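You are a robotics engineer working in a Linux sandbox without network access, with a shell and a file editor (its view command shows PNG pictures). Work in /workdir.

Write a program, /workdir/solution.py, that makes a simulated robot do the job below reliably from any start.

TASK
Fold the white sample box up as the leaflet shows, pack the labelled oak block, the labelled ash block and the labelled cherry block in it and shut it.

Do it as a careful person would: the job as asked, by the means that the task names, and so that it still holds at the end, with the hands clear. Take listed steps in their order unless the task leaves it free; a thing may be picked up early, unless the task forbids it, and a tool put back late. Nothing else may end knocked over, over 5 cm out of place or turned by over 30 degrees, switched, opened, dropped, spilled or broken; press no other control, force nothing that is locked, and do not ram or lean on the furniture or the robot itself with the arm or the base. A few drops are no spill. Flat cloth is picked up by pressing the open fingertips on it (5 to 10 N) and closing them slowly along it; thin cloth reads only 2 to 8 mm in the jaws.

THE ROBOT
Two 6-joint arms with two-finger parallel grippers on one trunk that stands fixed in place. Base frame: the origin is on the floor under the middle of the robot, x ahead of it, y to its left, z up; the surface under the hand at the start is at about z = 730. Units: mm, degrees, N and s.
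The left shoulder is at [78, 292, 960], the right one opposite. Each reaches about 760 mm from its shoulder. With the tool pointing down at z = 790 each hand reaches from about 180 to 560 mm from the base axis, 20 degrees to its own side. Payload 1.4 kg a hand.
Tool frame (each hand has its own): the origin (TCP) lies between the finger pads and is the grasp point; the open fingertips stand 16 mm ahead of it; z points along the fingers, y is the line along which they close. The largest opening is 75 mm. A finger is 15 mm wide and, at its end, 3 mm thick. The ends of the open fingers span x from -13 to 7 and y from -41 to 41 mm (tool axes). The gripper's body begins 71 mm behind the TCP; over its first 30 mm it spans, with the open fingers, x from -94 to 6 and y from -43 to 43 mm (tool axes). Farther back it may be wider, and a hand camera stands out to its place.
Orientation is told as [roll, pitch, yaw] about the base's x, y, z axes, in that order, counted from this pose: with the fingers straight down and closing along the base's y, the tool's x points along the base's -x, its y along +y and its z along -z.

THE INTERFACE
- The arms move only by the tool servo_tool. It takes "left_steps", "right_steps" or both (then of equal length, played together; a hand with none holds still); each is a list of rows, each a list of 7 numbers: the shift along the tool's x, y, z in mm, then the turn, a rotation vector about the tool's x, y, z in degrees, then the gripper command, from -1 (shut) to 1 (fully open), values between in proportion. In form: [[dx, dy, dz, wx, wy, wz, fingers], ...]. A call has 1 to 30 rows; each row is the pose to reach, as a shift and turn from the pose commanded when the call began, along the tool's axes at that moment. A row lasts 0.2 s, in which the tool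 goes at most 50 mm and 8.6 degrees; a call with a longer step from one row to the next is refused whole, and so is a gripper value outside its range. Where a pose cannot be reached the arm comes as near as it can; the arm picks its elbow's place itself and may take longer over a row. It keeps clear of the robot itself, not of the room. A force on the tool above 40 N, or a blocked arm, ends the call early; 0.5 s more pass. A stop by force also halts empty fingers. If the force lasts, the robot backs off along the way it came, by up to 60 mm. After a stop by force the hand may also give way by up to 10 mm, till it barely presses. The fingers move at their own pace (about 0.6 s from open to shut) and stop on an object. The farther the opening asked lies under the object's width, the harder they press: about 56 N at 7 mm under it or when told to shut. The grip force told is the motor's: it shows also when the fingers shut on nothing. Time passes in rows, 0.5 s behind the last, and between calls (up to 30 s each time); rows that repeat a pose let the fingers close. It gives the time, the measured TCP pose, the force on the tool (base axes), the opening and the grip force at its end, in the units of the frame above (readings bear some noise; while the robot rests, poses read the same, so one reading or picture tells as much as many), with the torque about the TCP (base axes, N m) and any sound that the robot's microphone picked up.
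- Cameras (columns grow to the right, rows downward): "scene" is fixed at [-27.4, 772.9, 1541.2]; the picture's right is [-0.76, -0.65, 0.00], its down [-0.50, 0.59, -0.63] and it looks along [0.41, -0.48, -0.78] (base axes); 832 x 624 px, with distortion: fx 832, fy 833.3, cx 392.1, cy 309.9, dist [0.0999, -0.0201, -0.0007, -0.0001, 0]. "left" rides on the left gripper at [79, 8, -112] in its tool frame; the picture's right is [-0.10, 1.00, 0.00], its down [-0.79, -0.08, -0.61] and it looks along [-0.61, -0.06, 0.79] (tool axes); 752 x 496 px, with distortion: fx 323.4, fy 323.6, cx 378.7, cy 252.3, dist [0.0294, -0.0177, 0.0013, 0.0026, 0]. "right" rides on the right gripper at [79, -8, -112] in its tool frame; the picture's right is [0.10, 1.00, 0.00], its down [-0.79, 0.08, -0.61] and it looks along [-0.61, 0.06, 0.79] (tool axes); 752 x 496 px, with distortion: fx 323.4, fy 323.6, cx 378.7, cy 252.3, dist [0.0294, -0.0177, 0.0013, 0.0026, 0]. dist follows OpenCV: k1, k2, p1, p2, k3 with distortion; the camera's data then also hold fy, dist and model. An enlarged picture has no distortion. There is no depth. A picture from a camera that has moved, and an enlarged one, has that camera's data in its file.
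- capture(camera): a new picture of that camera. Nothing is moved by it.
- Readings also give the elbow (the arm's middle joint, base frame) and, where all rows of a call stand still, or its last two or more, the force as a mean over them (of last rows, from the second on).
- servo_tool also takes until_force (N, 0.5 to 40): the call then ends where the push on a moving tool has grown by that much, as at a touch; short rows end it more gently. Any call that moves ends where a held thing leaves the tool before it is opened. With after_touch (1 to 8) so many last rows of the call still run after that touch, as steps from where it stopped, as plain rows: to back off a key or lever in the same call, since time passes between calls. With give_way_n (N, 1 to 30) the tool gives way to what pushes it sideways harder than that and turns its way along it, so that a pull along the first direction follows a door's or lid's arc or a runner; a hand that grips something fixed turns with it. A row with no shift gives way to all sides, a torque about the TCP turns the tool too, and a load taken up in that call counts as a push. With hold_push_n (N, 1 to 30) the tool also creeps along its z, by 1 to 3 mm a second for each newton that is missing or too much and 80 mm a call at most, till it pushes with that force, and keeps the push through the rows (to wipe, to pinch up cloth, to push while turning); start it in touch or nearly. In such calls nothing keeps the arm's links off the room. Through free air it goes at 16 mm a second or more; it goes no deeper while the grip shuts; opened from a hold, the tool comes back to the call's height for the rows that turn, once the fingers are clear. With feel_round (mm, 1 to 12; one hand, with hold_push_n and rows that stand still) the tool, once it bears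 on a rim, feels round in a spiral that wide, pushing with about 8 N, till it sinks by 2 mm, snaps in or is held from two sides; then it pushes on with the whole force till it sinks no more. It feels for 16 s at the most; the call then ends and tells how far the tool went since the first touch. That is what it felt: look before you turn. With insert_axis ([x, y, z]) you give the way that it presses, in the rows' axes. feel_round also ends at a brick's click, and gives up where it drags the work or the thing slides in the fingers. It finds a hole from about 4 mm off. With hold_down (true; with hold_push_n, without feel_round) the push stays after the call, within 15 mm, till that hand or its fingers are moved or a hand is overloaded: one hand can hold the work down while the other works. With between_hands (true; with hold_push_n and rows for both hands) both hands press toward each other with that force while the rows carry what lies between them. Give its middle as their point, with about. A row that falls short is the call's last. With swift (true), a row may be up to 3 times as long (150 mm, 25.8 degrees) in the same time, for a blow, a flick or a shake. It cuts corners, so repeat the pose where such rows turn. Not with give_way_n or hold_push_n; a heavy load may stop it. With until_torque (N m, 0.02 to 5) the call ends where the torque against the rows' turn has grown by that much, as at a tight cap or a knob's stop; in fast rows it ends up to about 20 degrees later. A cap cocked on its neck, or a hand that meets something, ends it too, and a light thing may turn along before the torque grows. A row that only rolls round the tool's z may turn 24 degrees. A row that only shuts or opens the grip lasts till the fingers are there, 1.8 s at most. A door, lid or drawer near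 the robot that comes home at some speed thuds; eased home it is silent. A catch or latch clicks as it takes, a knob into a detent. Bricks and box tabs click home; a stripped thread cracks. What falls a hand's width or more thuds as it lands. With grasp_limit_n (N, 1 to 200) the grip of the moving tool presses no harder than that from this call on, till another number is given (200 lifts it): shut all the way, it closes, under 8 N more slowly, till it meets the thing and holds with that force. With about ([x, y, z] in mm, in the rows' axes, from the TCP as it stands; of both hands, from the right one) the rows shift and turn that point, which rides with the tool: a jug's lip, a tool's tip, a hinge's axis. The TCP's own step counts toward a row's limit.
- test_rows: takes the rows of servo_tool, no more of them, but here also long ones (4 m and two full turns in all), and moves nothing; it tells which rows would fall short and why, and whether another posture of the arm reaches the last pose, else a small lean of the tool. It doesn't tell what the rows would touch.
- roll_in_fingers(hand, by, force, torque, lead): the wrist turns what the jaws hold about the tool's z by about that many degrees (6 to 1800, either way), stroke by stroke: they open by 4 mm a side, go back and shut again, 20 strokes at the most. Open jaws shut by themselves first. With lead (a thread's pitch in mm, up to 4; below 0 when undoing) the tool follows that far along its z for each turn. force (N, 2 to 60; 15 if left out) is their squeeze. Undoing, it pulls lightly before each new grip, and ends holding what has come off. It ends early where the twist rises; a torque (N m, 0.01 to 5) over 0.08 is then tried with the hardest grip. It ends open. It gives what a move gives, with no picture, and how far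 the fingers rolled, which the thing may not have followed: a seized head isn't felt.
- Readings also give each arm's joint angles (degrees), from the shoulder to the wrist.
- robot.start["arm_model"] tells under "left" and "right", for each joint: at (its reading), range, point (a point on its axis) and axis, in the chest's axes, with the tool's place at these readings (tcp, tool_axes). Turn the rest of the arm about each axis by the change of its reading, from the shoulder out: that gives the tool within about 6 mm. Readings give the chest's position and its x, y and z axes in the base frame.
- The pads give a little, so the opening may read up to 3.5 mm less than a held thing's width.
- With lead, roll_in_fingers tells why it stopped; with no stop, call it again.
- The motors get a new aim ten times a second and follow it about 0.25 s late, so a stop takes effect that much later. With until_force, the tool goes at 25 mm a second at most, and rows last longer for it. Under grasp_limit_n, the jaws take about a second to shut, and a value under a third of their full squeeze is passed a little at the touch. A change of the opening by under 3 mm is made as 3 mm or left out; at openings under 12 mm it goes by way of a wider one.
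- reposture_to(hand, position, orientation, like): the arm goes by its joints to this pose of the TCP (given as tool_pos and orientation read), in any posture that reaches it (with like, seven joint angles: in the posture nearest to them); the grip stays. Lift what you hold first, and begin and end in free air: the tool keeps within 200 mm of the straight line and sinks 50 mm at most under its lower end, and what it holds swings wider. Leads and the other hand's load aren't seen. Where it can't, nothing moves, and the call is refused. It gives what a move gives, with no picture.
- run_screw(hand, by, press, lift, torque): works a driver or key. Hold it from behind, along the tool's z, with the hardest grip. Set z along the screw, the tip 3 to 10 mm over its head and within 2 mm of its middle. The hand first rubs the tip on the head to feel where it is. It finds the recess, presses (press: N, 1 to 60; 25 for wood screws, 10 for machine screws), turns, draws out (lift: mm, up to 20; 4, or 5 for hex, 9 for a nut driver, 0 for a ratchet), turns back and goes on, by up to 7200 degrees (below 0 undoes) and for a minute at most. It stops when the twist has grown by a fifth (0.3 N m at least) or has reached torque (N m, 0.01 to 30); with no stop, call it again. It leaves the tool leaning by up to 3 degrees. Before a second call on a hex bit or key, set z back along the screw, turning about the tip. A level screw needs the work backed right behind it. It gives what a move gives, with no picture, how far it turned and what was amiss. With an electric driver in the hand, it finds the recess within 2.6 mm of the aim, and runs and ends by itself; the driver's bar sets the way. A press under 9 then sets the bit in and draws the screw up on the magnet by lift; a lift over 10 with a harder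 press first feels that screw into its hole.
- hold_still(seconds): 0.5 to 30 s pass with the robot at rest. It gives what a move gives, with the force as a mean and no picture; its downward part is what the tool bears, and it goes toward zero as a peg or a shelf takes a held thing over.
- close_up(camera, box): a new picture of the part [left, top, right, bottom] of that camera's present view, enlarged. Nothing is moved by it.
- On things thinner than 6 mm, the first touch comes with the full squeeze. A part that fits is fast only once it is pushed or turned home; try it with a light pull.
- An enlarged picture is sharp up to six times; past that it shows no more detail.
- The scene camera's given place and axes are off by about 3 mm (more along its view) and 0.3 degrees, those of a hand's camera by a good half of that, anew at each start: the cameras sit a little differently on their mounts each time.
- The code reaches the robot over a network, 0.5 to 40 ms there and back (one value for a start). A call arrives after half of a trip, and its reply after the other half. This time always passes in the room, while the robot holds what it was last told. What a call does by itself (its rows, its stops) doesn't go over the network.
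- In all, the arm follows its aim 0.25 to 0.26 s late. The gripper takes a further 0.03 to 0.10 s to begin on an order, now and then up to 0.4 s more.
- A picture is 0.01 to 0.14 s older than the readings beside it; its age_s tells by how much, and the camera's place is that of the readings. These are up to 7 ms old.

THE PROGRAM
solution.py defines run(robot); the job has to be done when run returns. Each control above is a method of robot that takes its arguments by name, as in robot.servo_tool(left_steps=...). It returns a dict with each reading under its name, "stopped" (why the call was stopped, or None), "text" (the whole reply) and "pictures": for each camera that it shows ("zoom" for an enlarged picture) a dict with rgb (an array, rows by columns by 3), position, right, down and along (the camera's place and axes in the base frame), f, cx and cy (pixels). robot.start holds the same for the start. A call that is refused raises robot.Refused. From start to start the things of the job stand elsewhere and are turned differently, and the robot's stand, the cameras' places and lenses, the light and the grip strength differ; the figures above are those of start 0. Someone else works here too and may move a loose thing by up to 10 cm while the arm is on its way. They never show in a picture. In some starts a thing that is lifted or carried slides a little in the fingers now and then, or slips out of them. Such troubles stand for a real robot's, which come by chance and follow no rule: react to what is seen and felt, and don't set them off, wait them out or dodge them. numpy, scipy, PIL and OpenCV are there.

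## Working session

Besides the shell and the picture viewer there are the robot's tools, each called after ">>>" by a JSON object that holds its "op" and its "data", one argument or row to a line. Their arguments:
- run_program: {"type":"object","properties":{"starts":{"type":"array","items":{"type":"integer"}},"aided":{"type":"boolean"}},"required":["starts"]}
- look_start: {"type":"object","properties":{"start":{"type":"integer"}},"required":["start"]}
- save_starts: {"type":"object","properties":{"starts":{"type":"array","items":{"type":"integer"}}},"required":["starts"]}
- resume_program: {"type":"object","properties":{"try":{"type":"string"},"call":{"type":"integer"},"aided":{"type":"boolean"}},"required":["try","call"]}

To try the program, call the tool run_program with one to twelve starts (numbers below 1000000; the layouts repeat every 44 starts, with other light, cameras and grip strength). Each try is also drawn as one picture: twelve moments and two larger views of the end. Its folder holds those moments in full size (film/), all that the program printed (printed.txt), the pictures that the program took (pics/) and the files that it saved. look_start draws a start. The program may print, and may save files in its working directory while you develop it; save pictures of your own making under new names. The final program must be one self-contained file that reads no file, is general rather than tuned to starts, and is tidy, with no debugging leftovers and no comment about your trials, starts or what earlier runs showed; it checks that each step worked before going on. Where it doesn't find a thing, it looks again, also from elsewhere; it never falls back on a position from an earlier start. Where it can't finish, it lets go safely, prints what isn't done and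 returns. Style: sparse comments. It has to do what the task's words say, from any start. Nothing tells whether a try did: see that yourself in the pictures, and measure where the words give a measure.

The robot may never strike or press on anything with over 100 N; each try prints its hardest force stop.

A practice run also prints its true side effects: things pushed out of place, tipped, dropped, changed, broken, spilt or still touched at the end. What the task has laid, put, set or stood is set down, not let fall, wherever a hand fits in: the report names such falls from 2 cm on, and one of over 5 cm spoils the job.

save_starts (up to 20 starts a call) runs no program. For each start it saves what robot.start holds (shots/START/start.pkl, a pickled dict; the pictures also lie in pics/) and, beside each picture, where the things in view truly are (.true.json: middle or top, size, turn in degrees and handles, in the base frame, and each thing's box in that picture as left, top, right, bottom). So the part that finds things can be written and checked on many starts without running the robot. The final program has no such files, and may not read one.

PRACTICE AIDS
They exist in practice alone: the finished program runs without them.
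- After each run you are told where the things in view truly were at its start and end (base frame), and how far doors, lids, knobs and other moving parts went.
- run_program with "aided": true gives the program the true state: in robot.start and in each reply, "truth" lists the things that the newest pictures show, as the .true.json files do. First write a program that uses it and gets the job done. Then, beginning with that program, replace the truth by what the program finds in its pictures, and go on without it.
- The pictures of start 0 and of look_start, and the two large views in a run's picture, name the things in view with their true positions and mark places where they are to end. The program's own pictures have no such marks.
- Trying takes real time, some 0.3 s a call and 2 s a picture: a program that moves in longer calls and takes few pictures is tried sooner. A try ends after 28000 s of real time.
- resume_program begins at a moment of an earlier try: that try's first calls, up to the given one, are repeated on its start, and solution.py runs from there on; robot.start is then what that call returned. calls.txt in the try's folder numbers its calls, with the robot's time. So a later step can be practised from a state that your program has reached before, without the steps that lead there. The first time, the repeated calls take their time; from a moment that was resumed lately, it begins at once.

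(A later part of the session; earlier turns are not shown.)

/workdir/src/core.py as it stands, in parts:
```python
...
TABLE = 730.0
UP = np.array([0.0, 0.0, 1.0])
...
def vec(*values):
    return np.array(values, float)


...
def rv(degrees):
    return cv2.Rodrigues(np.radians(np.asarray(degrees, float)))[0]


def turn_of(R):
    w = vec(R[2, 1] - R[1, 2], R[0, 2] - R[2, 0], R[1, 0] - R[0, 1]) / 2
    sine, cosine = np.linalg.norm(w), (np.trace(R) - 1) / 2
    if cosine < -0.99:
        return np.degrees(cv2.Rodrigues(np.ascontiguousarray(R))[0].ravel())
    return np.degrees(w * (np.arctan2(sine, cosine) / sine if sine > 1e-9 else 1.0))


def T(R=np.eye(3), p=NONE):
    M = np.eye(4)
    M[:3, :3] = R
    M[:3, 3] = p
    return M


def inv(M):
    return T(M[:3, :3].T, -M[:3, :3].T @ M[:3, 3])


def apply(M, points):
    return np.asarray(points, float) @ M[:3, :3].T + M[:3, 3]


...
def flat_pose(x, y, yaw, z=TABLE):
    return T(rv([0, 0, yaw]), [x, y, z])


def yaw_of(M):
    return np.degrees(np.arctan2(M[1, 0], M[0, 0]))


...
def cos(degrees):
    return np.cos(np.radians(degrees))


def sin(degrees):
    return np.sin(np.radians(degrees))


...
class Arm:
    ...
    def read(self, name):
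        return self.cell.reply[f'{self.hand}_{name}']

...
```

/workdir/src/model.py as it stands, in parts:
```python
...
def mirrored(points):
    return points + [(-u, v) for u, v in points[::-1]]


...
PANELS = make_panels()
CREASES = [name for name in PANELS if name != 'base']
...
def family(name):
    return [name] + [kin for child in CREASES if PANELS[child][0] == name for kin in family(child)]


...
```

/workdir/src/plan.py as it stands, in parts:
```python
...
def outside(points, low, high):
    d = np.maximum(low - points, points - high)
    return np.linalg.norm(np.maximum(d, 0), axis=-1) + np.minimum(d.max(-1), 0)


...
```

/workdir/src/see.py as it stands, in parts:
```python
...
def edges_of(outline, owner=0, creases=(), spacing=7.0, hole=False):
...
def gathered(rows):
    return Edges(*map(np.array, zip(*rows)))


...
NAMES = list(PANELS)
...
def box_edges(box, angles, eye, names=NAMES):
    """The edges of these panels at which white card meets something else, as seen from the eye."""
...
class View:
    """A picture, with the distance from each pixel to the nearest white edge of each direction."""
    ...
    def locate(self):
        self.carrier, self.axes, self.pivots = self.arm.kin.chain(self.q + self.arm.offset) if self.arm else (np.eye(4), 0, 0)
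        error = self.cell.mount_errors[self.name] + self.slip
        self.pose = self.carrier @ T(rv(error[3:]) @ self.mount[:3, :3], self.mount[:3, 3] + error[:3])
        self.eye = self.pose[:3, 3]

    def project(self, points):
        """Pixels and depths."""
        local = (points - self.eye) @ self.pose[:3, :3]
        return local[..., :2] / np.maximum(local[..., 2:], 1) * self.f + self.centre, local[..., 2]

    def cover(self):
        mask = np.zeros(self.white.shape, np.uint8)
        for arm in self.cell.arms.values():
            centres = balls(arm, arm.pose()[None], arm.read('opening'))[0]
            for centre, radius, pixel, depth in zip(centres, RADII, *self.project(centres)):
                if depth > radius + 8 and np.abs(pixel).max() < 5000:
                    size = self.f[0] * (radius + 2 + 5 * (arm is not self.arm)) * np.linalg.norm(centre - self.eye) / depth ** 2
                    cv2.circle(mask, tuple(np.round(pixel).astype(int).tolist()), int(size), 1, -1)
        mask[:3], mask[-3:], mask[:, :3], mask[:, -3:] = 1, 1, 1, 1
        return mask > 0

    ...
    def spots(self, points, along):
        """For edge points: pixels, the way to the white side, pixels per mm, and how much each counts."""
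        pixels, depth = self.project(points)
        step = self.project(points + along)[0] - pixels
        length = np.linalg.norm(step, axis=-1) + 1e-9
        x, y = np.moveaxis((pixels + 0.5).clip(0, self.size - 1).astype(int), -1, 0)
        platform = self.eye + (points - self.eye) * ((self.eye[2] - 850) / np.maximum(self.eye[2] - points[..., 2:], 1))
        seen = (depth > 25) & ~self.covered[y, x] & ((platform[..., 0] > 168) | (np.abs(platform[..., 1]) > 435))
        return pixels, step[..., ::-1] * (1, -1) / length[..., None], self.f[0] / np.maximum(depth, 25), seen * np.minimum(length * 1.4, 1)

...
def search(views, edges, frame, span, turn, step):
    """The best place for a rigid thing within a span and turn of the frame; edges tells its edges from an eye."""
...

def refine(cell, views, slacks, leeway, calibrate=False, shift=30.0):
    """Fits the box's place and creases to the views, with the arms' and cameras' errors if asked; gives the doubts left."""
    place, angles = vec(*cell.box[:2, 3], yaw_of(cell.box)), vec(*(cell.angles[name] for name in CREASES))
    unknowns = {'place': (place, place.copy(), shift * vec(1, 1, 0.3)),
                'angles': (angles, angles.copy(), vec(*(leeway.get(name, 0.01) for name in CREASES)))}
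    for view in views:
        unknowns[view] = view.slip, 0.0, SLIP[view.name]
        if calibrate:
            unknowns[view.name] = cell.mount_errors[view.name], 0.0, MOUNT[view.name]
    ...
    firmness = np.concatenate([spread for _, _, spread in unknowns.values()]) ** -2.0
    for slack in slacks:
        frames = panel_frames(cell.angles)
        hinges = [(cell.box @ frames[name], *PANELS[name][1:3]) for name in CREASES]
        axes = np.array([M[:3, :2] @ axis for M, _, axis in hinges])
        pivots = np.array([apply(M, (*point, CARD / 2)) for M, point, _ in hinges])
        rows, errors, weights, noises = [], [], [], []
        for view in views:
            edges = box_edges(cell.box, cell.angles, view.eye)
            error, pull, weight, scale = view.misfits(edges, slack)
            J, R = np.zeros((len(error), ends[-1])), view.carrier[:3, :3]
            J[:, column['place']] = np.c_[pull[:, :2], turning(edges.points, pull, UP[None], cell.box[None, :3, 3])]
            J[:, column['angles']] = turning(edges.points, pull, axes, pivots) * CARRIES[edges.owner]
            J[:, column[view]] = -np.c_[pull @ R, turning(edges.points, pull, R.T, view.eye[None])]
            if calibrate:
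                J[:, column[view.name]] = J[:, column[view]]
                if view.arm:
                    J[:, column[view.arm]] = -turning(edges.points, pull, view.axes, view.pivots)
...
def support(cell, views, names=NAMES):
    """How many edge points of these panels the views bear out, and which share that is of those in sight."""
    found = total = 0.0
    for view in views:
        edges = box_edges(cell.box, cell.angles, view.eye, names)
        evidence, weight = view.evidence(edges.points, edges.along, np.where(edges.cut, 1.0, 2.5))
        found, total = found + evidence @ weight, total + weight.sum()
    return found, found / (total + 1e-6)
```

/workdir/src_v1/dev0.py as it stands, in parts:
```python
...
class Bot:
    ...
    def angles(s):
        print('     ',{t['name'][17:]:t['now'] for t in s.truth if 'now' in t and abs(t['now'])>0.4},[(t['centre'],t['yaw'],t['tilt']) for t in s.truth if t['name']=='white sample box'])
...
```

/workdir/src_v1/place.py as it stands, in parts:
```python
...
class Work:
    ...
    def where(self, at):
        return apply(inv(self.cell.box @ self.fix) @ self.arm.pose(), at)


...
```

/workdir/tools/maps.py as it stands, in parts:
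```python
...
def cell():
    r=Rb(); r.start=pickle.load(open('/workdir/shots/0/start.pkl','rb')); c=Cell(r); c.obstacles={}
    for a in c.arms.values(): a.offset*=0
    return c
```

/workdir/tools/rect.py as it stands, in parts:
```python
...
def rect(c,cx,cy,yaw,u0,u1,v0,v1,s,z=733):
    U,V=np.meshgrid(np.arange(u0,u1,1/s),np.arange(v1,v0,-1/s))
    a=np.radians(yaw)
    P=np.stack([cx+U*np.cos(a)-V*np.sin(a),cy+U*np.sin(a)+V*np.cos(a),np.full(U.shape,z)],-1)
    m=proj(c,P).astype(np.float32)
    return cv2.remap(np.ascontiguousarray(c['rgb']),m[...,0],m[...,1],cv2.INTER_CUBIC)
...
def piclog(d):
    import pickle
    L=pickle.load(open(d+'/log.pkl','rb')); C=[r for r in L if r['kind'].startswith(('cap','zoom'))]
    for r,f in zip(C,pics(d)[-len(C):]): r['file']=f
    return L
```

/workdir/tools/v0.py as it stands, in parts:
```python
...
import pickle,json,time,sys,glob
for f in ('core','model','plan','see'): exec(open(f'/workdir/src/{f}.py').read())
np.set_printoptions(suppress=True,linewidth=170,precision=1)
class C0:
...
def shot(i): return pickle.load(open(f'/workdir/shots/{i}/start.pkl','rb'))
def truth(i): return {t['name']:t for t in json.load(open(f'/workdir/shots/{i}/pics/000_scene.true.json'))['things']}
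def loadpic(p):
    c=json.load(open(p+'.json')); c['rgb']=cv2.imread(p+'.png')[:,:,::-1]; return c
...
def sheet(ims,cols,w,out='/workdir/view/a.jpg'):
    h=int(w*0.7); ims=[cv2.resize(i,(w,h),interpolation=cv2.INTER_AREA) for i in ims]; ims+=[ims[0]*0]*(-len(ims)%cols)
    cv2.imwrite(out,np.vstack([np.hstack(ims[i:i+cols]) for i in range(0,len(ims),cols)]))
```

View /workdir/view/a.jpg

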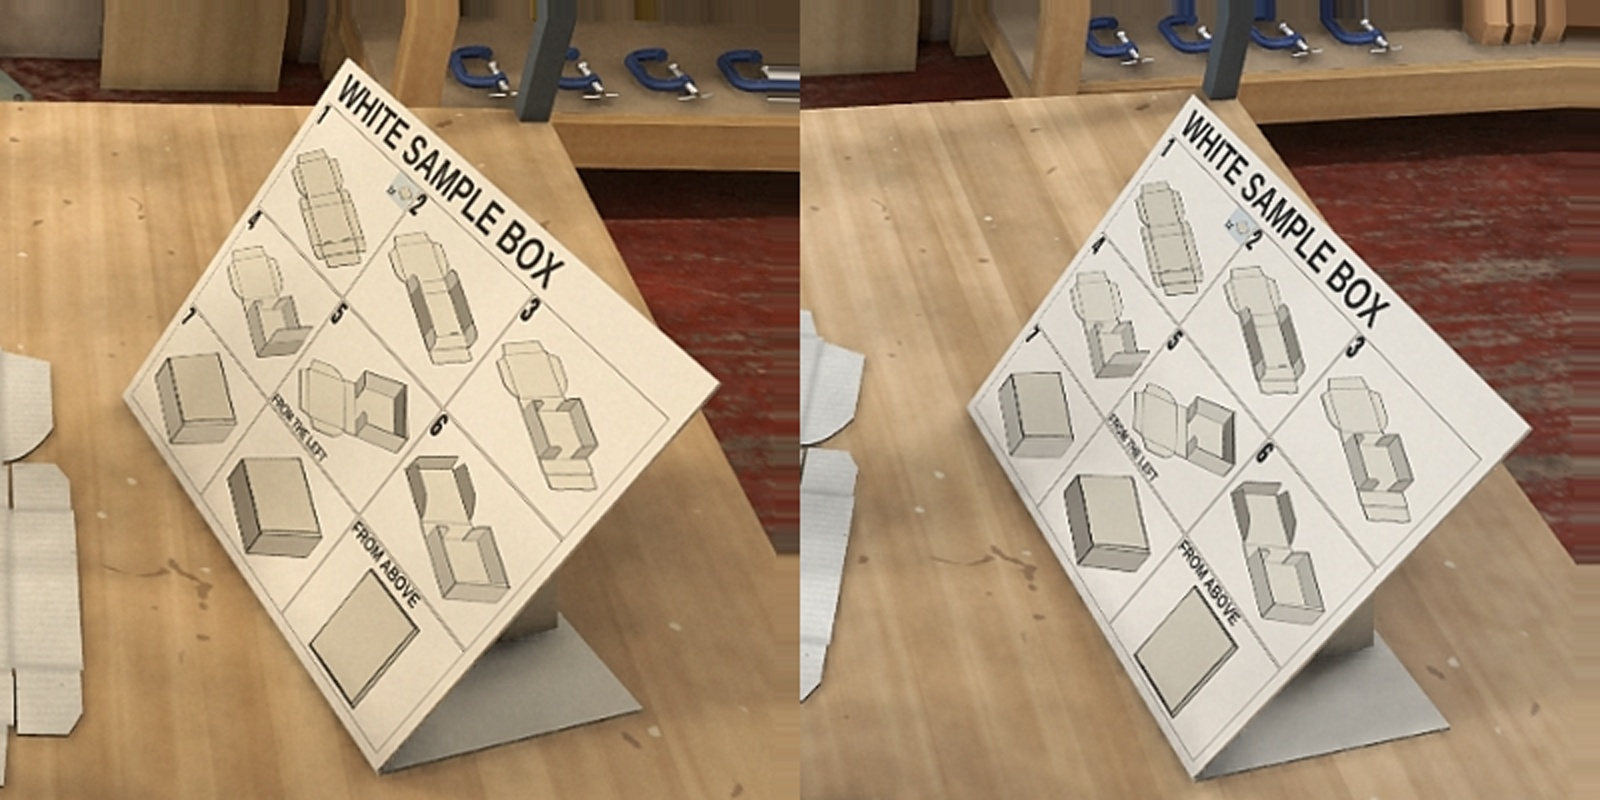

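```bash
cd /workdir; cat > /tmp/t4.py <<'E'
exec(open('tools/v0.py').read())
for i,px in((5,[(122,398),(378,771),(718,383),(347,58)]),(39,[(167,408),(394,778),(729,426),(398,94)])):
    st=shot(i); c=C0(st); v=View(c,'scene',st['pictures']['scene']); tb=truth(i)['white sample box']
    c.box=flat_pose(*tb['centre'][:2],tb['yaw']); c.box,s=search([v],lambda eye:box_edges(c.box,c.angles,eye),c.box,36,8,12); refine(c,[v],(12,8,5,3,2),{},True)
    px=(np.array(px)+.5)/2-.5+(432,0)
    def f(p):
        M=flat_pose(*p[:3],733)@T(rv((0,p[3],0))); return (v.project(apply(M,[(0,p[4]/2,0),(0,-p[4]/2,0),(0,-p[4]/2,p[5]),(0,p[4]/2,p[5])]))[0]-px).ravel()
    o=least_squares(f,[600,200,0,38,380,330]); print(o.x,o.fun)
E
python3 /tmp/t4.py
```

```text
[680.5  78.5  19.2  29.6 416.6 299.7] [ 0.2 -0.3 -0.2  0.2  0.1 -0.3 -0.2  0.3]
[784.7  99.5   8.2  29.8 416.2 300.5] [ 0.9  0.2 -0.8 -0.3  0.7  0.1 -0.9  0.1]
```

```bash
cd /workdir; cat > src/find.py <<'E'

# ---------------------------------------------------------------- the things round the box

SHEET = T(rv((0, 30, 0)) @ np.array([(0, 0, -1), (-1, 0, 0), (0, 1, 0)]), 3 * UP)
SHEET_OUTLINE = mirrored([(209, 0), (209, 300)])


def find_leaflet(views):
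    edges = gathered(edges_of(SHEET_OUTLINE, spacing=16))
    frame, score = flat_pose(680, 180, 0), 0.0
    for span, turn, step in (((200, 300), 40, 16), (20, 6, 5)):
        M = frame @ SHEET
        frame, score = search(views, lambda eye: (apply(M, edges.points), edges.along @ M[:3, :3].T), frame, span, turn, step)
    return frame, score


def leaflet_block(frame, width=215):
    return frame @ T(rv((0, 30, 0))), vec(-2, -width, -120), vec(200, width, 310)


def top_view(view, points):
    """The picture's colours at these points, and whether they are in sight."""
    pixels, depth = view.project(points)
    colours = cv2.remap(view.rgb, pixels.astype(np.float32), None, cv2.INTER_LINEAR).astype(np.float32)
    return colours, view.spots(points, UP)[3] > 0


def find_table_edge(cell, views):
    """A frame on the table's near edge, with x pointing onto the table."""
    points = np.stack(np.meshgrid(np.arange(140.0, 520, 5), np.arange(-150.0, 520, 5), [TABLE]), -1)[:, :, 0]
    u, v = np.moveaxis((apply(inv(cell.box), points)[..., :2] + (160, 200)).clip(0, (319, 559)).astype(int), -1, 0)
    blank = (PANEL_MAP[v, u] >= 0).astype(np.uint8)
    near, ring = (cv2.dilate(blank, np.ones((k, k), np.uint8)) > 0 for k in (5, 11))
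    bare = ~near & (outside(apply(inv(cell.obstacles['board'][0]), points), *cell.obstacles['board'][1:]) > 25)
    votes = np.zeros(blank.shape)
    for view in views:
        colours, seen = top_view(view, points)
        tint = np.diff(np.log(colours + 8), axis=-1)
        if (ring & bare & seen).sum() > 100:
            unlike = np.linalg.norm((tint - np.median(tint[ring & bare & seen], 0)) / (0.07, 0.13), axis=-1)
            votes += seen * bare * np.where(unlike < 1, 1, -1)
    votes = np.where(blank, 5, np.sign(votes) - 0.05).ravel()
    best = (-np.inf, None)
    for yaw in range(-40, 41, 2):
        depth = ((points - (0, 150, 0)) @ vec(cos(yaw), sin(yaw), 0)).ravel()
        order = np.argsort(-depth)
        totals = np.cumsum(votes[order])
        if totals.max() > best[0]:
            best = (totals.max(), flat_pose(0, 150, yaw) @ T(p=(depth[order[totals.argmax()]], 0, 0)))
    return best[1]
E
sed -i "s/('core','model','plan','see')/('core','model','plan','see','find')/" tools/v0.py
cat > /tmp/t5.py <<'E'
exec(open('tools/v0.py').read())
ims=[]; L={}
for i in range(44):
    st=shot(i); c=C0(st); V=[View(c,n,st['pictures'][n]) for n in('scene','left')]; tr=truth(i); tb=tr['white sample box']; ash=tr['labelled ash block']
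    B=c.box=flat_pose(*tb['centre'][:2],tb['yaw'])
    for v in V:
        c.box=B; c.box,s=search([v],lambda eye:box_edges(c.box,c.angles,eye),c.box,36,8,12); refine(c,[v],(12,8,5),{},True); c.box=B; refine(c,[v],(25,16,10,6,3,2),{},True,0.3)
    t=time.time(); F,s=find_leaflet(V); t=time.time()-t
    c.obstacles={'board':(flat_pose(*ash['centre'][:2],ash['yaw']),vec(-70,-125,-9),vec(70,125,30))}
    E=find_table_edge(c,V); L[i]=dict(box=B,leaflet=F,edge=E,board=c.obstacles['board'][0],blocks={n[9:-6]:flat_pose(*t['centre'][:2],t['yaw'],751) for n,t in tr.items() if 'block' in n})
    print(f'{i:2d} box',tb['centre'][:2],tb['yaw'],'leaf',F[:2,3].round(),round(yaw_of(F)),round(s),'edge',round(E[0,3]+(E[1,3]-150)*np.tan(np.radians(yaw_of(E)))),round(yaw_of(E)),'board',ash['centre'][:2],ash['yaw'])
    v=V[0]; im=v.rgb[:,:,::-1].copy()
    cv2.polylines(im,[v.project(apply(F@SHEET,np.c_[SHEET_OUTLINE,np.zeros(4)]))[0].astype(np.int32)],True,(0,200,0),3)
    cv2.polylines(im,[v.project(apply(E,[(0,-300,0),(0,370,0)]))[0].astype(np.int32)],False,(255,0,0),3); cv2.putText(im,str(i),(5,60),0,2,(255,0,255),4); ims.append(im)
pickle.dump(L,open('layouts.pkl','wb')); sheet(ims,8,250)
E
python3 /tmp/t5.py
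```

```text
 0 box [336.0, 246.0] -7.0 leaf [563. 282.] -4 57 edge 166 6 board [441.0, -117.0] 71.0
 1 box [307.0, 78.0] -8.0 leaf [579. 159.] -9 58 edge 149 2 board [434.0, -264.0] 38.0
 2 box [312.0, 55.0] 20.0 leaf [584. 191.] -10 52 edge 128 10 board [425.0, -241.0] -100.0
 3 box [356.0, 238.0] 0.0 leaf [579. 313.] -2 62 edge 96 40 board [250.0, -111.0] 180.0
 4 box [402.0, 246.0] 16.0 leaf [579. 382.] 6 70 edge 157 4 board [449.0, -115.0] -114.0
 5 box [422.0, 60.0] 0.0 leaf [675.  89.] 19 50 edge 60 28 board [597.0, -298.0] -100.0
 6 box [337.0, 215.0] 27.0 leaf [627. 367.] -13 49 edge 151 4 board [353.0, -139.0] 118.0
 7 box [324.0, 151.0] -16.0 leaf [563. 202.] -12 67 edge 145 0 board [322.0, -242.0] 135.0
 8 box [311.0, 240.0] 4.0 leaf [563. 265.] -4 55 edge 158 4 board [309.0, -119.0] -160.0
 9 box [383.0, 70.0] -33.0 leaf [680.  95.] -10 43 edge 202 -6 board [366.0, -321.0] 14.0
10 box [338.0, 111.0] 10.0 leaf [627. 239.] -3 54 edge 159 4 board [500.0, -255.0] -15.0
11 box [392.0, 182.0] -3.0 leaf [627. 271.] 18 53 edge 224 14 board [323.0, -207.0] -157.0
12 box [424.0, 129.0] -4.0 leaf [712. 153.] 3 40 edge 191 -2 board [477.0, -242.0] -75.0
13 box [468.0, 112.0] -8.0 leaf [728. 185.] -8 47 edge 262 -2 board [500.0, -238.0] 157.0
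14 box [465.0, 184.0] -15.0 leaf [771. 329.] -6 47 edge 154 -22 board [490.0, -110.0] 105.0
15 box [312.0, 142.0] 32.0 leaf [563. 153.] 3 46 edge 140 8 board [426.0, -213.0] -97.0
16 box [502.0, 134.0] 4.0 leaf [770.  79.] 13 31 edge 274 4 board [572.0, -276.0] -83.0
17 box [469.0, 211.0] 22.0 leaf [765. 356.] 3 52 edge 114 -18 board [669.0, -116.0] 66.0
18 box [379.0, 123.0] -6.0 leaf [664. 180.] 15 47 edge 186 -2 board [486.0, -252.0] 165.0
19 box [326.0, 117.0] 36.0 leaf [573. 191.] 4 44 edge 132 10 board [409.0, -261.0] -17.0
20 box [384.0, 238.0] 5.0 leaf [611. 351.] 1 67 edge 179 2 board [477.0, -157.0] -147.0
21 box [424.0, 157.0] -21.0 leaf [675. 266.] -6 46 edge 175 -8 board [556.0, -205.0] -44.0
22 box [422.0, 121.0] 35.0 leaf [712. 217.] -9 50 edge 2 -40 board [437.0, -274.0] -103.0
23 box [525.0, 127.0] 18.0 leaf [771. 106.] -11 36 edge 194 -12 board [482.0, -251.0] -68.0
24 box [406.0, 96.0] 9.0 leaf [723. 223.] 1 45 edge 141 -22 board [601.0, -213.0] -34.0
25 box [432.0, 138.0] -6.0 leaf [728. 281.] 10 48 edge 157 -10 board [566.0, -218.0] -130.0
26 box [493.0, 233.0] -5.0 leaf [723. 249.] 9 47 edge 250 2 board [647.0, -154.0] 159.0
27 box [486.0, 216.0] -8.0 leaf [712. 372.] -10 34 edge 215 0 board [472.0, -100.0] -78.0
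28 box [350.0, 113.0] 29.0 leaf [563. 212.] 8 52 edge 145 4 board [305.0, -164.0] -121.0
29 box [377.0, 130.0] -12.0 leaf [573. 217.] 0 55 edge 178 8 board [352.0, -165.0] 92.0
30 box [281.0, 143.0] 33.0 leaf [579. 207.] 8 52 edge 131 10 board [406.0, -158.0] -73.0
31 box [397.0, 64.0] -20.0 leaf [669. 207.] -8 44 edge 189 -8 board [580.0, -260.0] -153.0
32 box [484.0, 106.0] 10.0 leaf [712. 201.] -1 46 edge 91 -28 board [443.0, -252.0] 160.0
33 box [347.0, 243.0] -17.0 leaf [579. 159.] 7 43 edge 170 6 board [388.0, -156.0] 61.0
34 box [367.0, 235.0] -1.0 leaf [627. 292.] -9 49 edge 174 2 board [525.0, -159.0] -92.0
35 box [278.0, 134.0] 27.0 leaf [573. 180.] 10 49 edge 127 10 board [275.0, -248.0] -132.0
36 box [493.0, 214.0] 5.0 leaf [712. 313.] -8 50 edge 229 -8 board [550.0, -154.0] -150.0
37 box [410.0, 167.0] 21.0 leaf [611. 292.] 4 58 edge 182 4 board [330.0, -118.0] -85.0
38 box [425.0, 49.0] -2.0 leaf [723. 137.] 11 37 edge 179 -6 board [504.0, -294.0] -98.0
39 box [476.0, 171.0] -16.0 leaf [781. 110.] 9 45 edge 151 12 board [532.0, -230.0] 0.0
40 box [467.0, 226.0] -11.0 leaf [765. 324.] -10 46 edge 172 -10 board [634.0, -140.0] -24.0
41 box [458.0, 119.0] 7.0 leaf [717. 313.] 3 53 edge 222 -8 board [590.0, -148.0] -61.0
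42 box [391.0, 199.0] -4.0 leaf [621. 260.] -13 56 edge 175 0 board [442.0, -174.0] -21.0
43 box [385.0, 279.0] 19.0 leaf [621. 409.] -7 50 edge 173 2 board [363.0, -111.0] -129.0
```

View /workdir/view/a.jpg

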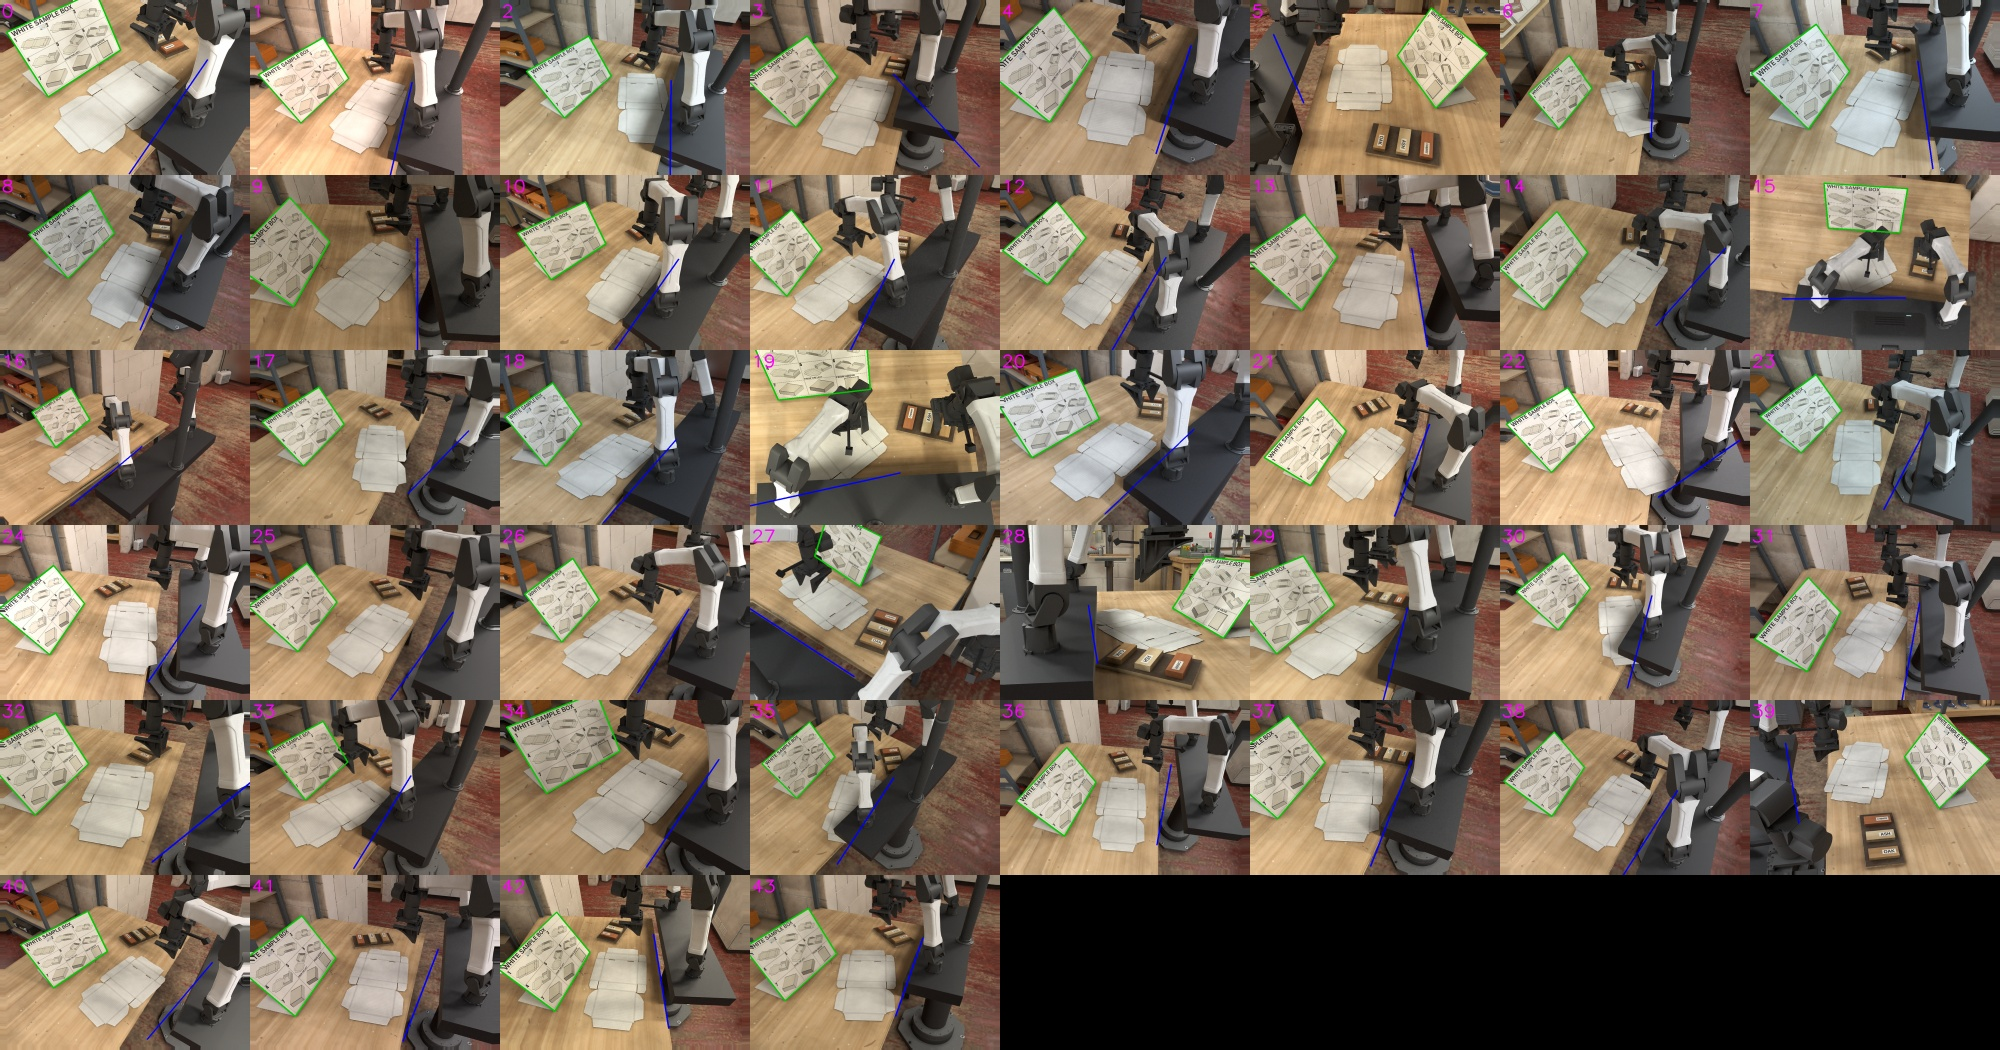

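```bash
cd /workdir; python3 - <<'E'
s=open('src/find.py').read()
a=s.index('def find_table_edge')
s=s[:a]+'''def find_table_edge(cell, views):
    """A frame on the table's near edge, with x pointing onto the table: where wood falls off to something darker."""
    best = (60.0, flat_pose(170, 150, 0))
    xs = np.arange(120.0, cell.box[0, 3] - 70, 3)
    grid = np.stack(np.meshgrid(xs, np.arange(-500.0, 400, 6), [0.0]), -1)[:, :, 0]
    board, *corners = cell.obstacles['board']
    for yaw in np.arange(-24, 24.1, 1.0):
        points = apply(flat_pose(0, 150, yaw), grid)
        bare, votes = outside(apply(inv(board), points), *corners) > 20, 0
        for view in views:
            colours, seen = top_view(view, points)
            red, blue, seen = colours[..., 0] + 8, colours[..., 2] + 8, seen & bare
            votes += (seen[:, 4:] & seen[:, :-4] & (red[:, 4:] > 1.35 * red[:, :-4]) & (red[:, 4:] > 1.25 * blue[:, 4:])
                      & (red[:, 4:] > 70)).sum(0) * 1.0
        votes = np.convolve(votes, (0.5, 1, 0.5), 'same')
        if votes.max() > best[0]:
            best = (votes.max(), flat_pose(0, 150, yaw) @ T(p=(xs[votes.argmax() + 2], 0, 0)))
    return best[1]
'''
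open('src/find.py','w').write(s)
E
sed -i "s/^    print(f'{i:2d} box'.*/    print(i,round(E[0,3]+(E[1,3]-150)*np.tan(np.radians(yaw_of(E)))),round(yaw_of(E)),end=' | ')/" /tmp/t5.py; time python3 /tmp/t5.py
```

```text
0 170 0 | 1 170 0 | 2 170 0 | 3 170 0 | 4 170 0 | 5 135 0 | 6 170 0 | 7 147 0 | 8 170 0 | 9 144 0 | 10 170 0 | 11 170 0 | 12 267 0 | 13 273 0 | 14 318 0 | 15 170 0 | 16 312 0 | 17 315 0 | 18 225 0 | 19 170 0 | 20 170 0 | 21 225 0 | 22 150 0 | 23 318 -1 | 24 153 0 | 25 267 0 | 26 267 2 | 27 270 0 | 28 170 0 | 29 170 0 | 30 170 0 | 31 228 0 | 32 270 0 | 33 170 0 | 34 170 0 | 35 170 0 | 36 273 0 | 37 170 0 | 38 267 0 | 39 318 -1 | 40 318 0 | 41 270 0 | 42 147 -1 | 43 216 10 | 
real	0m54.574s
user	0m53.959s
sys	0m0.463s
```

View /workdir/view/a.jpg

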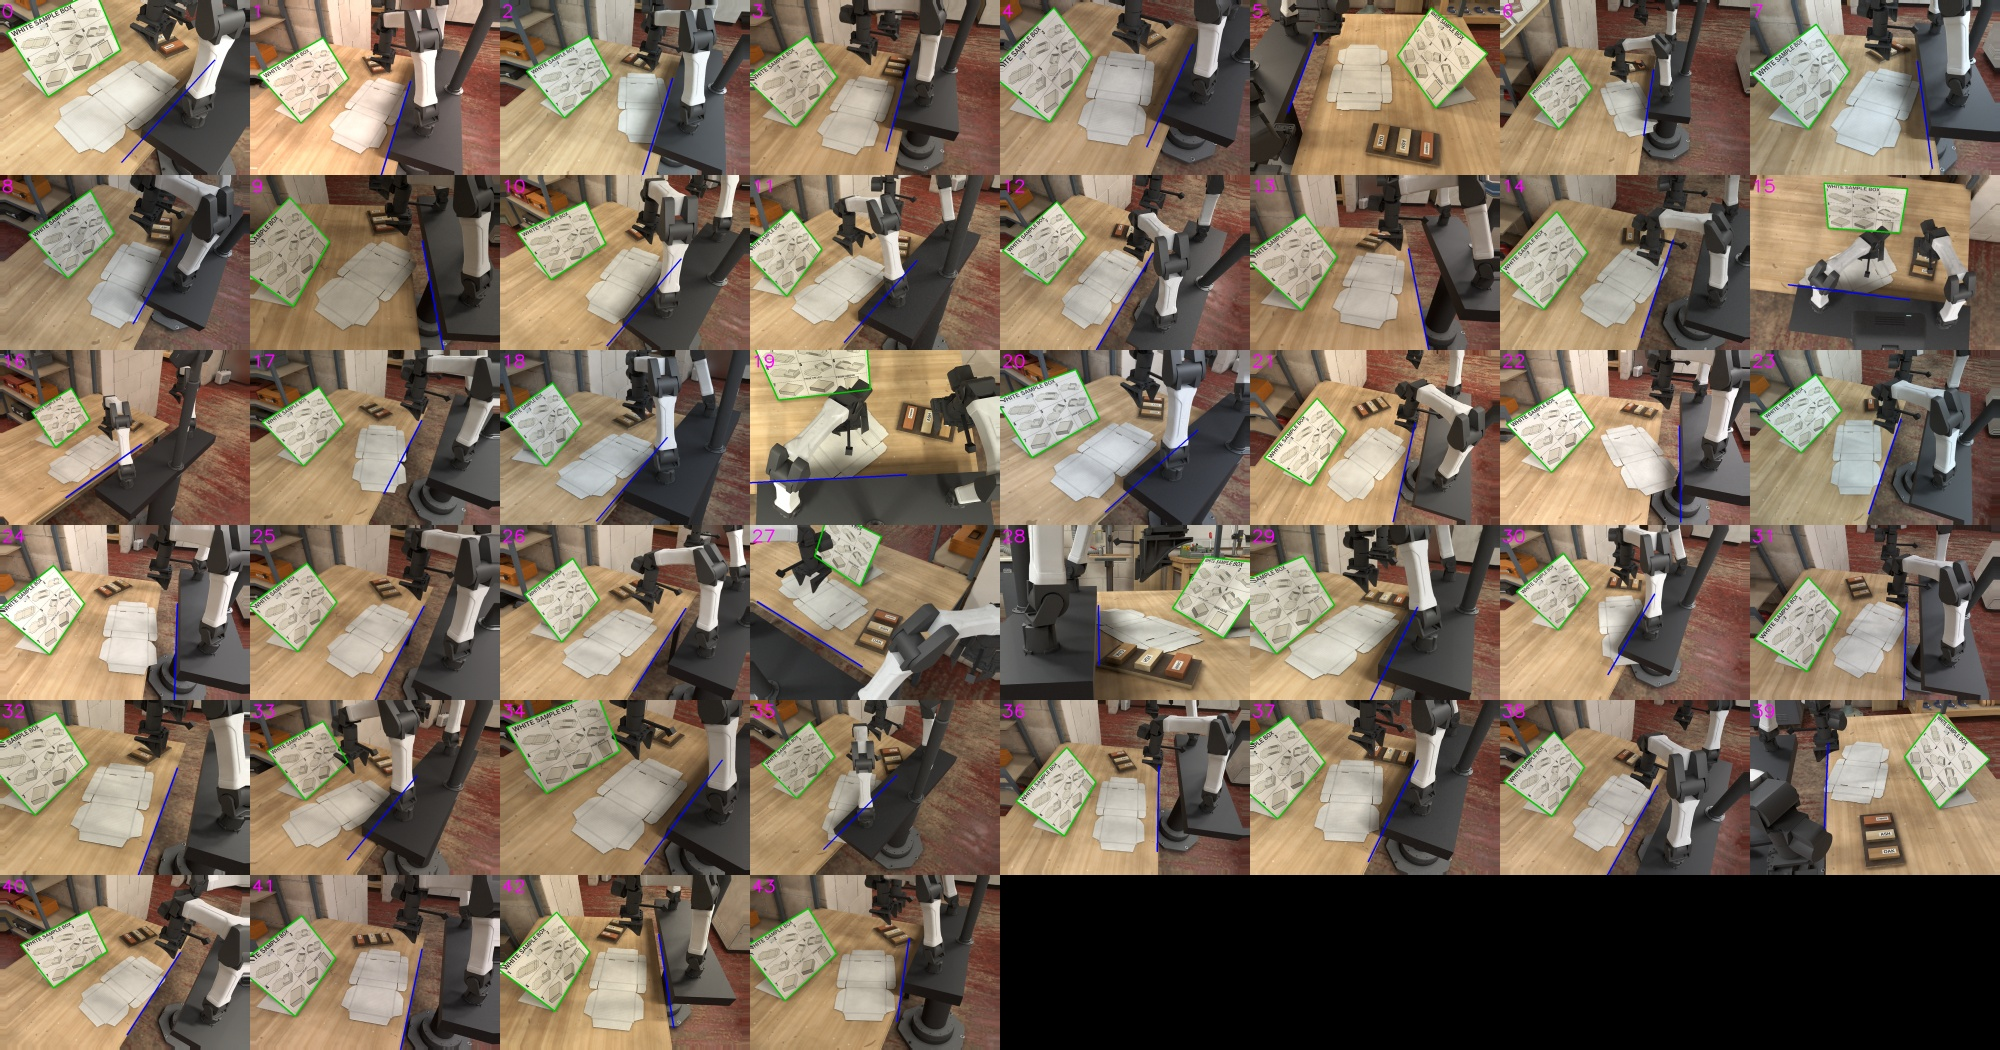

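```bash
cd /workdir; python3 - <<'E'
s=open('src/find.py').read()
a=s.index('def find_table_edge')
s=s[:a]+'''def find_table_edge(cell, views):
    """How far from the robot the table begins: there wood falls off to something darker."""
    xs = np.arange(180.0, cell.box[0, 3] - 50, 3)
    points = np.stack(np.meshgrid(xs, np.arange(-350.0, 550, 6), [TABLE]), -1)[:, :, 0]
    board, *corners = cell.obstacles['board']
    bare, votes = outside(apply(inv(board), points), *corners) > 25, 0
    for view in views:
        colours, seen = top_view(view, points)
        red, blue, seen = colours[..., 0] + 8, colours[..., 2] + 8, seen & bare
        votes += (seen[:, 4:] & seen[:, :-4] & (red[:, 4:] > 1.35 * red[:, :-4]) & (red[:, 4:] > 1.25 * blue[:, 4:])).sum(0)
    return xs[votes.argmax() + 2] if votes.max() > 40 else xs[0]
'''
open('src/find.py','w').write(s)
s=open('src/see.py').read()
s=s.replace("""        platform = self.eye + (points - self.eye) * ((self.eye[2] - 850) / np.maximum(self.eye[2] - points[..., 2:], 1))
        seen = (depth > 25) & ~self.covered[y, x] & ((platform[..., 0] > 168) | (np.abs(platform[..., 1]) > 435))
""","""        seen = (depth > 25) & ~self.covered[y, x]
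""").replace("""        mask[:3], mask[-3:]""","""        slab = np.stack(np.meshgrid(np.linspace(-150, 170, 17), np.linspace(-435, 435, 30), (810, 857)), -1).reshape(-1, 3)
        pixels, depth = self.project(slab)
        if (depth > 30).any():
            cv2.fillConvexPoly(mask, cv2.convexHull(pixels[depth > 30].astype(np.int32)), 1)
        mask[:3], mask[-3:]""")
s=s.replace("def refine(cell, views, slacks, leeway, calibrate=False, shift=30.0):","def refine(cell, views, slacks, leeway, calibrate=False, shift=30.0, names=NAMES):")
s=s.replace("edges = box_edges(cell.box, cell.angles, view.eye)\n","edges = box_edges(cell.box, cell.angles, view.eye, names)\n")
s+='''

def register(cell, views):
    """Works the last of these views of the flat blank into the arms' and cameras' errors."""
    view = views[-1]
    seen = search([view], lambda eye: box_edges(cell.box, cell.angles, eye), cell.box, 54, 10, 9)[0]
    back, R = cell.box @ inv(seen), view.carrier[:3, :3]
    view.slip[:] = np.r_[(apply(back, view.eye) - view.eye) @ R, turn_of(back[:3, :3]) @ R]
    view.locate()
    refine(cell, views, (9, 7, 5, 3, 2, 1.5), {}, True)
    return support(cell, [view])


def bent(name, angle):
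    """The wall top is too narrow to be told from the inner wall, so the two share one bend."""
    top = float(np.clip(0.8 * (angle - 8), 0, 87))
    return {'top': top, 'inner': angle - top} if name == 'inner' else {name: angle}


def bend_of(angles, name):
    return angles[name] + (angles['top'] if name == 'inner' else 0)


def scan(cell, views, angles, name, loose):
    """The angles of this crease, and of those beyond it, that the views bear out best."""
    def score(trial):
        return sum(view.score(*box_edges(cell.box, trial, view.eye, [name])[:2], 2.0) for view in views)
    now = bend_of(angles, name)
    options = [(score(angles) + 1, angles)]
    if name in loose:
        low, high = (-90, 140) if 'ear' in name else (0, 190) if name == 'inner' else (-25, 140) if name == 'lid' else (0, 140)
        trials = np.arange(low, high, 1.5 if name == 'lid' else 3.0)
        options = [{**angles, **bent(name, angle)} for angle in trials]
        scores = np.r_[-np.inf, [score(option) for option in options] - 0.03 * np.abs(trials - now), -np.inf]
        peaks = np.flatnonzero((scores[1:-1] >= scores[:-2]) & (scores[1:-1] > scores[2:]) & (scores[1:-1] > scores.max() - 6))
        options = [(scores[i + 1], options[i]) for i in sorted(peaks, key=lambda i: -scores[i + 1])[:3]]
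    results = []
    for total, option in options:
        for child in CREASES:
            if child != 'top' and PANELS[child][0] == ('top' if name == 'front' else name):
                more, option = scan(cell, views, option, child, loose)
                total += more
        results.append((total, option))
    return max(results, key=lambda result: result[0])


def track(cell, views, worked):
    """Finds the box and its creases again; those that were worked on may stand anyhow. Gives the doubts left."""
    steady = [name for name in NAMES if not any(name in family(crease) for crease in worked)]

    def edges(eye):
        return box_edges(cell.box, cell.angles, eye, steady)
    near, score = search(views, edges, cell.box, 20, 6, 4)
    cell.box, last = near, cell.box
    refine(cell, views, (4, 2.5), {}, names=steady)
    if support(cell, views, steady)[1] < 0.6:
        cell.box = search(views, edges, last, 130, 40, 10)[0]
        far, rival = search(views, edges, cell.box, 12, 4, 4)
        cell.box = far if rival > score else near
        refine(cell, views, (4, 2.5), {}, names=steady)
    loose = set(worked)
    for _ in range(2):
        for name in ('side+', 'side-', 'front', 'back'):
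            cell.angles = dict(scan(cell, views, cell.angles, name, loose)[1])
        doubts = refine(cell, views, (3, 2, 1.5), {name: 10.0 if name in loose | {'top'} else 3.0 for name in CREASES})
        amiss = {name for name in CREASES for found, share in [support(cell, views, [name])]
                 if share < 0.55 and found / (share + 1e-6) > 5 or share == 0}
        if amiss <= loose:
            break
        loose |= amiss
    return doubts
'''
open('src/see.py','w').write(s)
E
cat > /tmp/t6.py <<'E'
exec(open('tools/v0.py').read())
sys.path.insert(0,'tools'); import rect
st=shot(0); c=C0(st); t=time.time()
V=[View(c,'scene',st['pictures']['scene'])]
c.box,s=search(V,lambda eye:box_edges(c.box,c.angles,eye),c.box,(180,180),45,12); print(register(c,V))
for r in rect.piclog('runs/006_start0'):
    if r['kind'] in('cap left','cap right'):
        c.reply=r; V.append(View(c,r['kind'][4:],loadpic(r['file']))); f,sh=register(c,V); print(r['kind'][4],round(f),round(sh,2),end=' | ')
np.set_printoptions(precision=2)
print(time.time()-t,c.box[:2,3],yaw_of(c.box)); print({h:a.offset for h,a in c.arms.items()},c.mount_errors); print(np.std([v.slip for v in V[1:]],0))
pickle.dump(({h:a.offset for h,a in c.arms.items()},c.mount_errors),open('cal0.pkl','wb'))
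E
python3 /tmp/t6.py
```

```text
(np.float64(225.60753360859508), np.float64(0.9878172862328994))
l 47 0.99 | l 81 0.98 | l 81 0.98 | l 98 0.98 | l 123 0.96 | l 58 0.96 | l 126 0.94 | l 118 0.96 | l 133 0.97 | l 93 0.97 | l 101 0.93 | l 125 0.96 | l 117 0.96 | l 110 0.97 | l 77 0.96 | l 87 0.96 | r 125 0.98 | r 129 0.96 | r 123 0.93 | r 118 0.97 | r 121 0.97 | r 111 0.96 | r 129 0.88 | r 114 0.98 | r 147 0.97 | r 152 0.89 | r 133 0.96 | r 126 0.96 | r 90 0.97 | r 129 0.97 | 23.593034982681274 [332.22 248.35] -7.01520743088189
{'left': array([ 0.18, -0.48,  1.85, -1.88,  0.41, -0.04]), 'right': array([-0.49,  1.34, -0.44,  1.4 , -0.37,  3.62])} {'scene': array([ 0.05, -1.28, -0.97,  0.  , -0.11, -0.45]), 'left': array([ 2.3 ,  0.3 , -5.  ,  0.05,  0.08, -0.  ]), 'right': array([-2.49,  1.7 ,  1.03,  0.09,  0.12,  0.02])}
[0.58 0.52 0.7  0.09 0.09 0.1 ]
```

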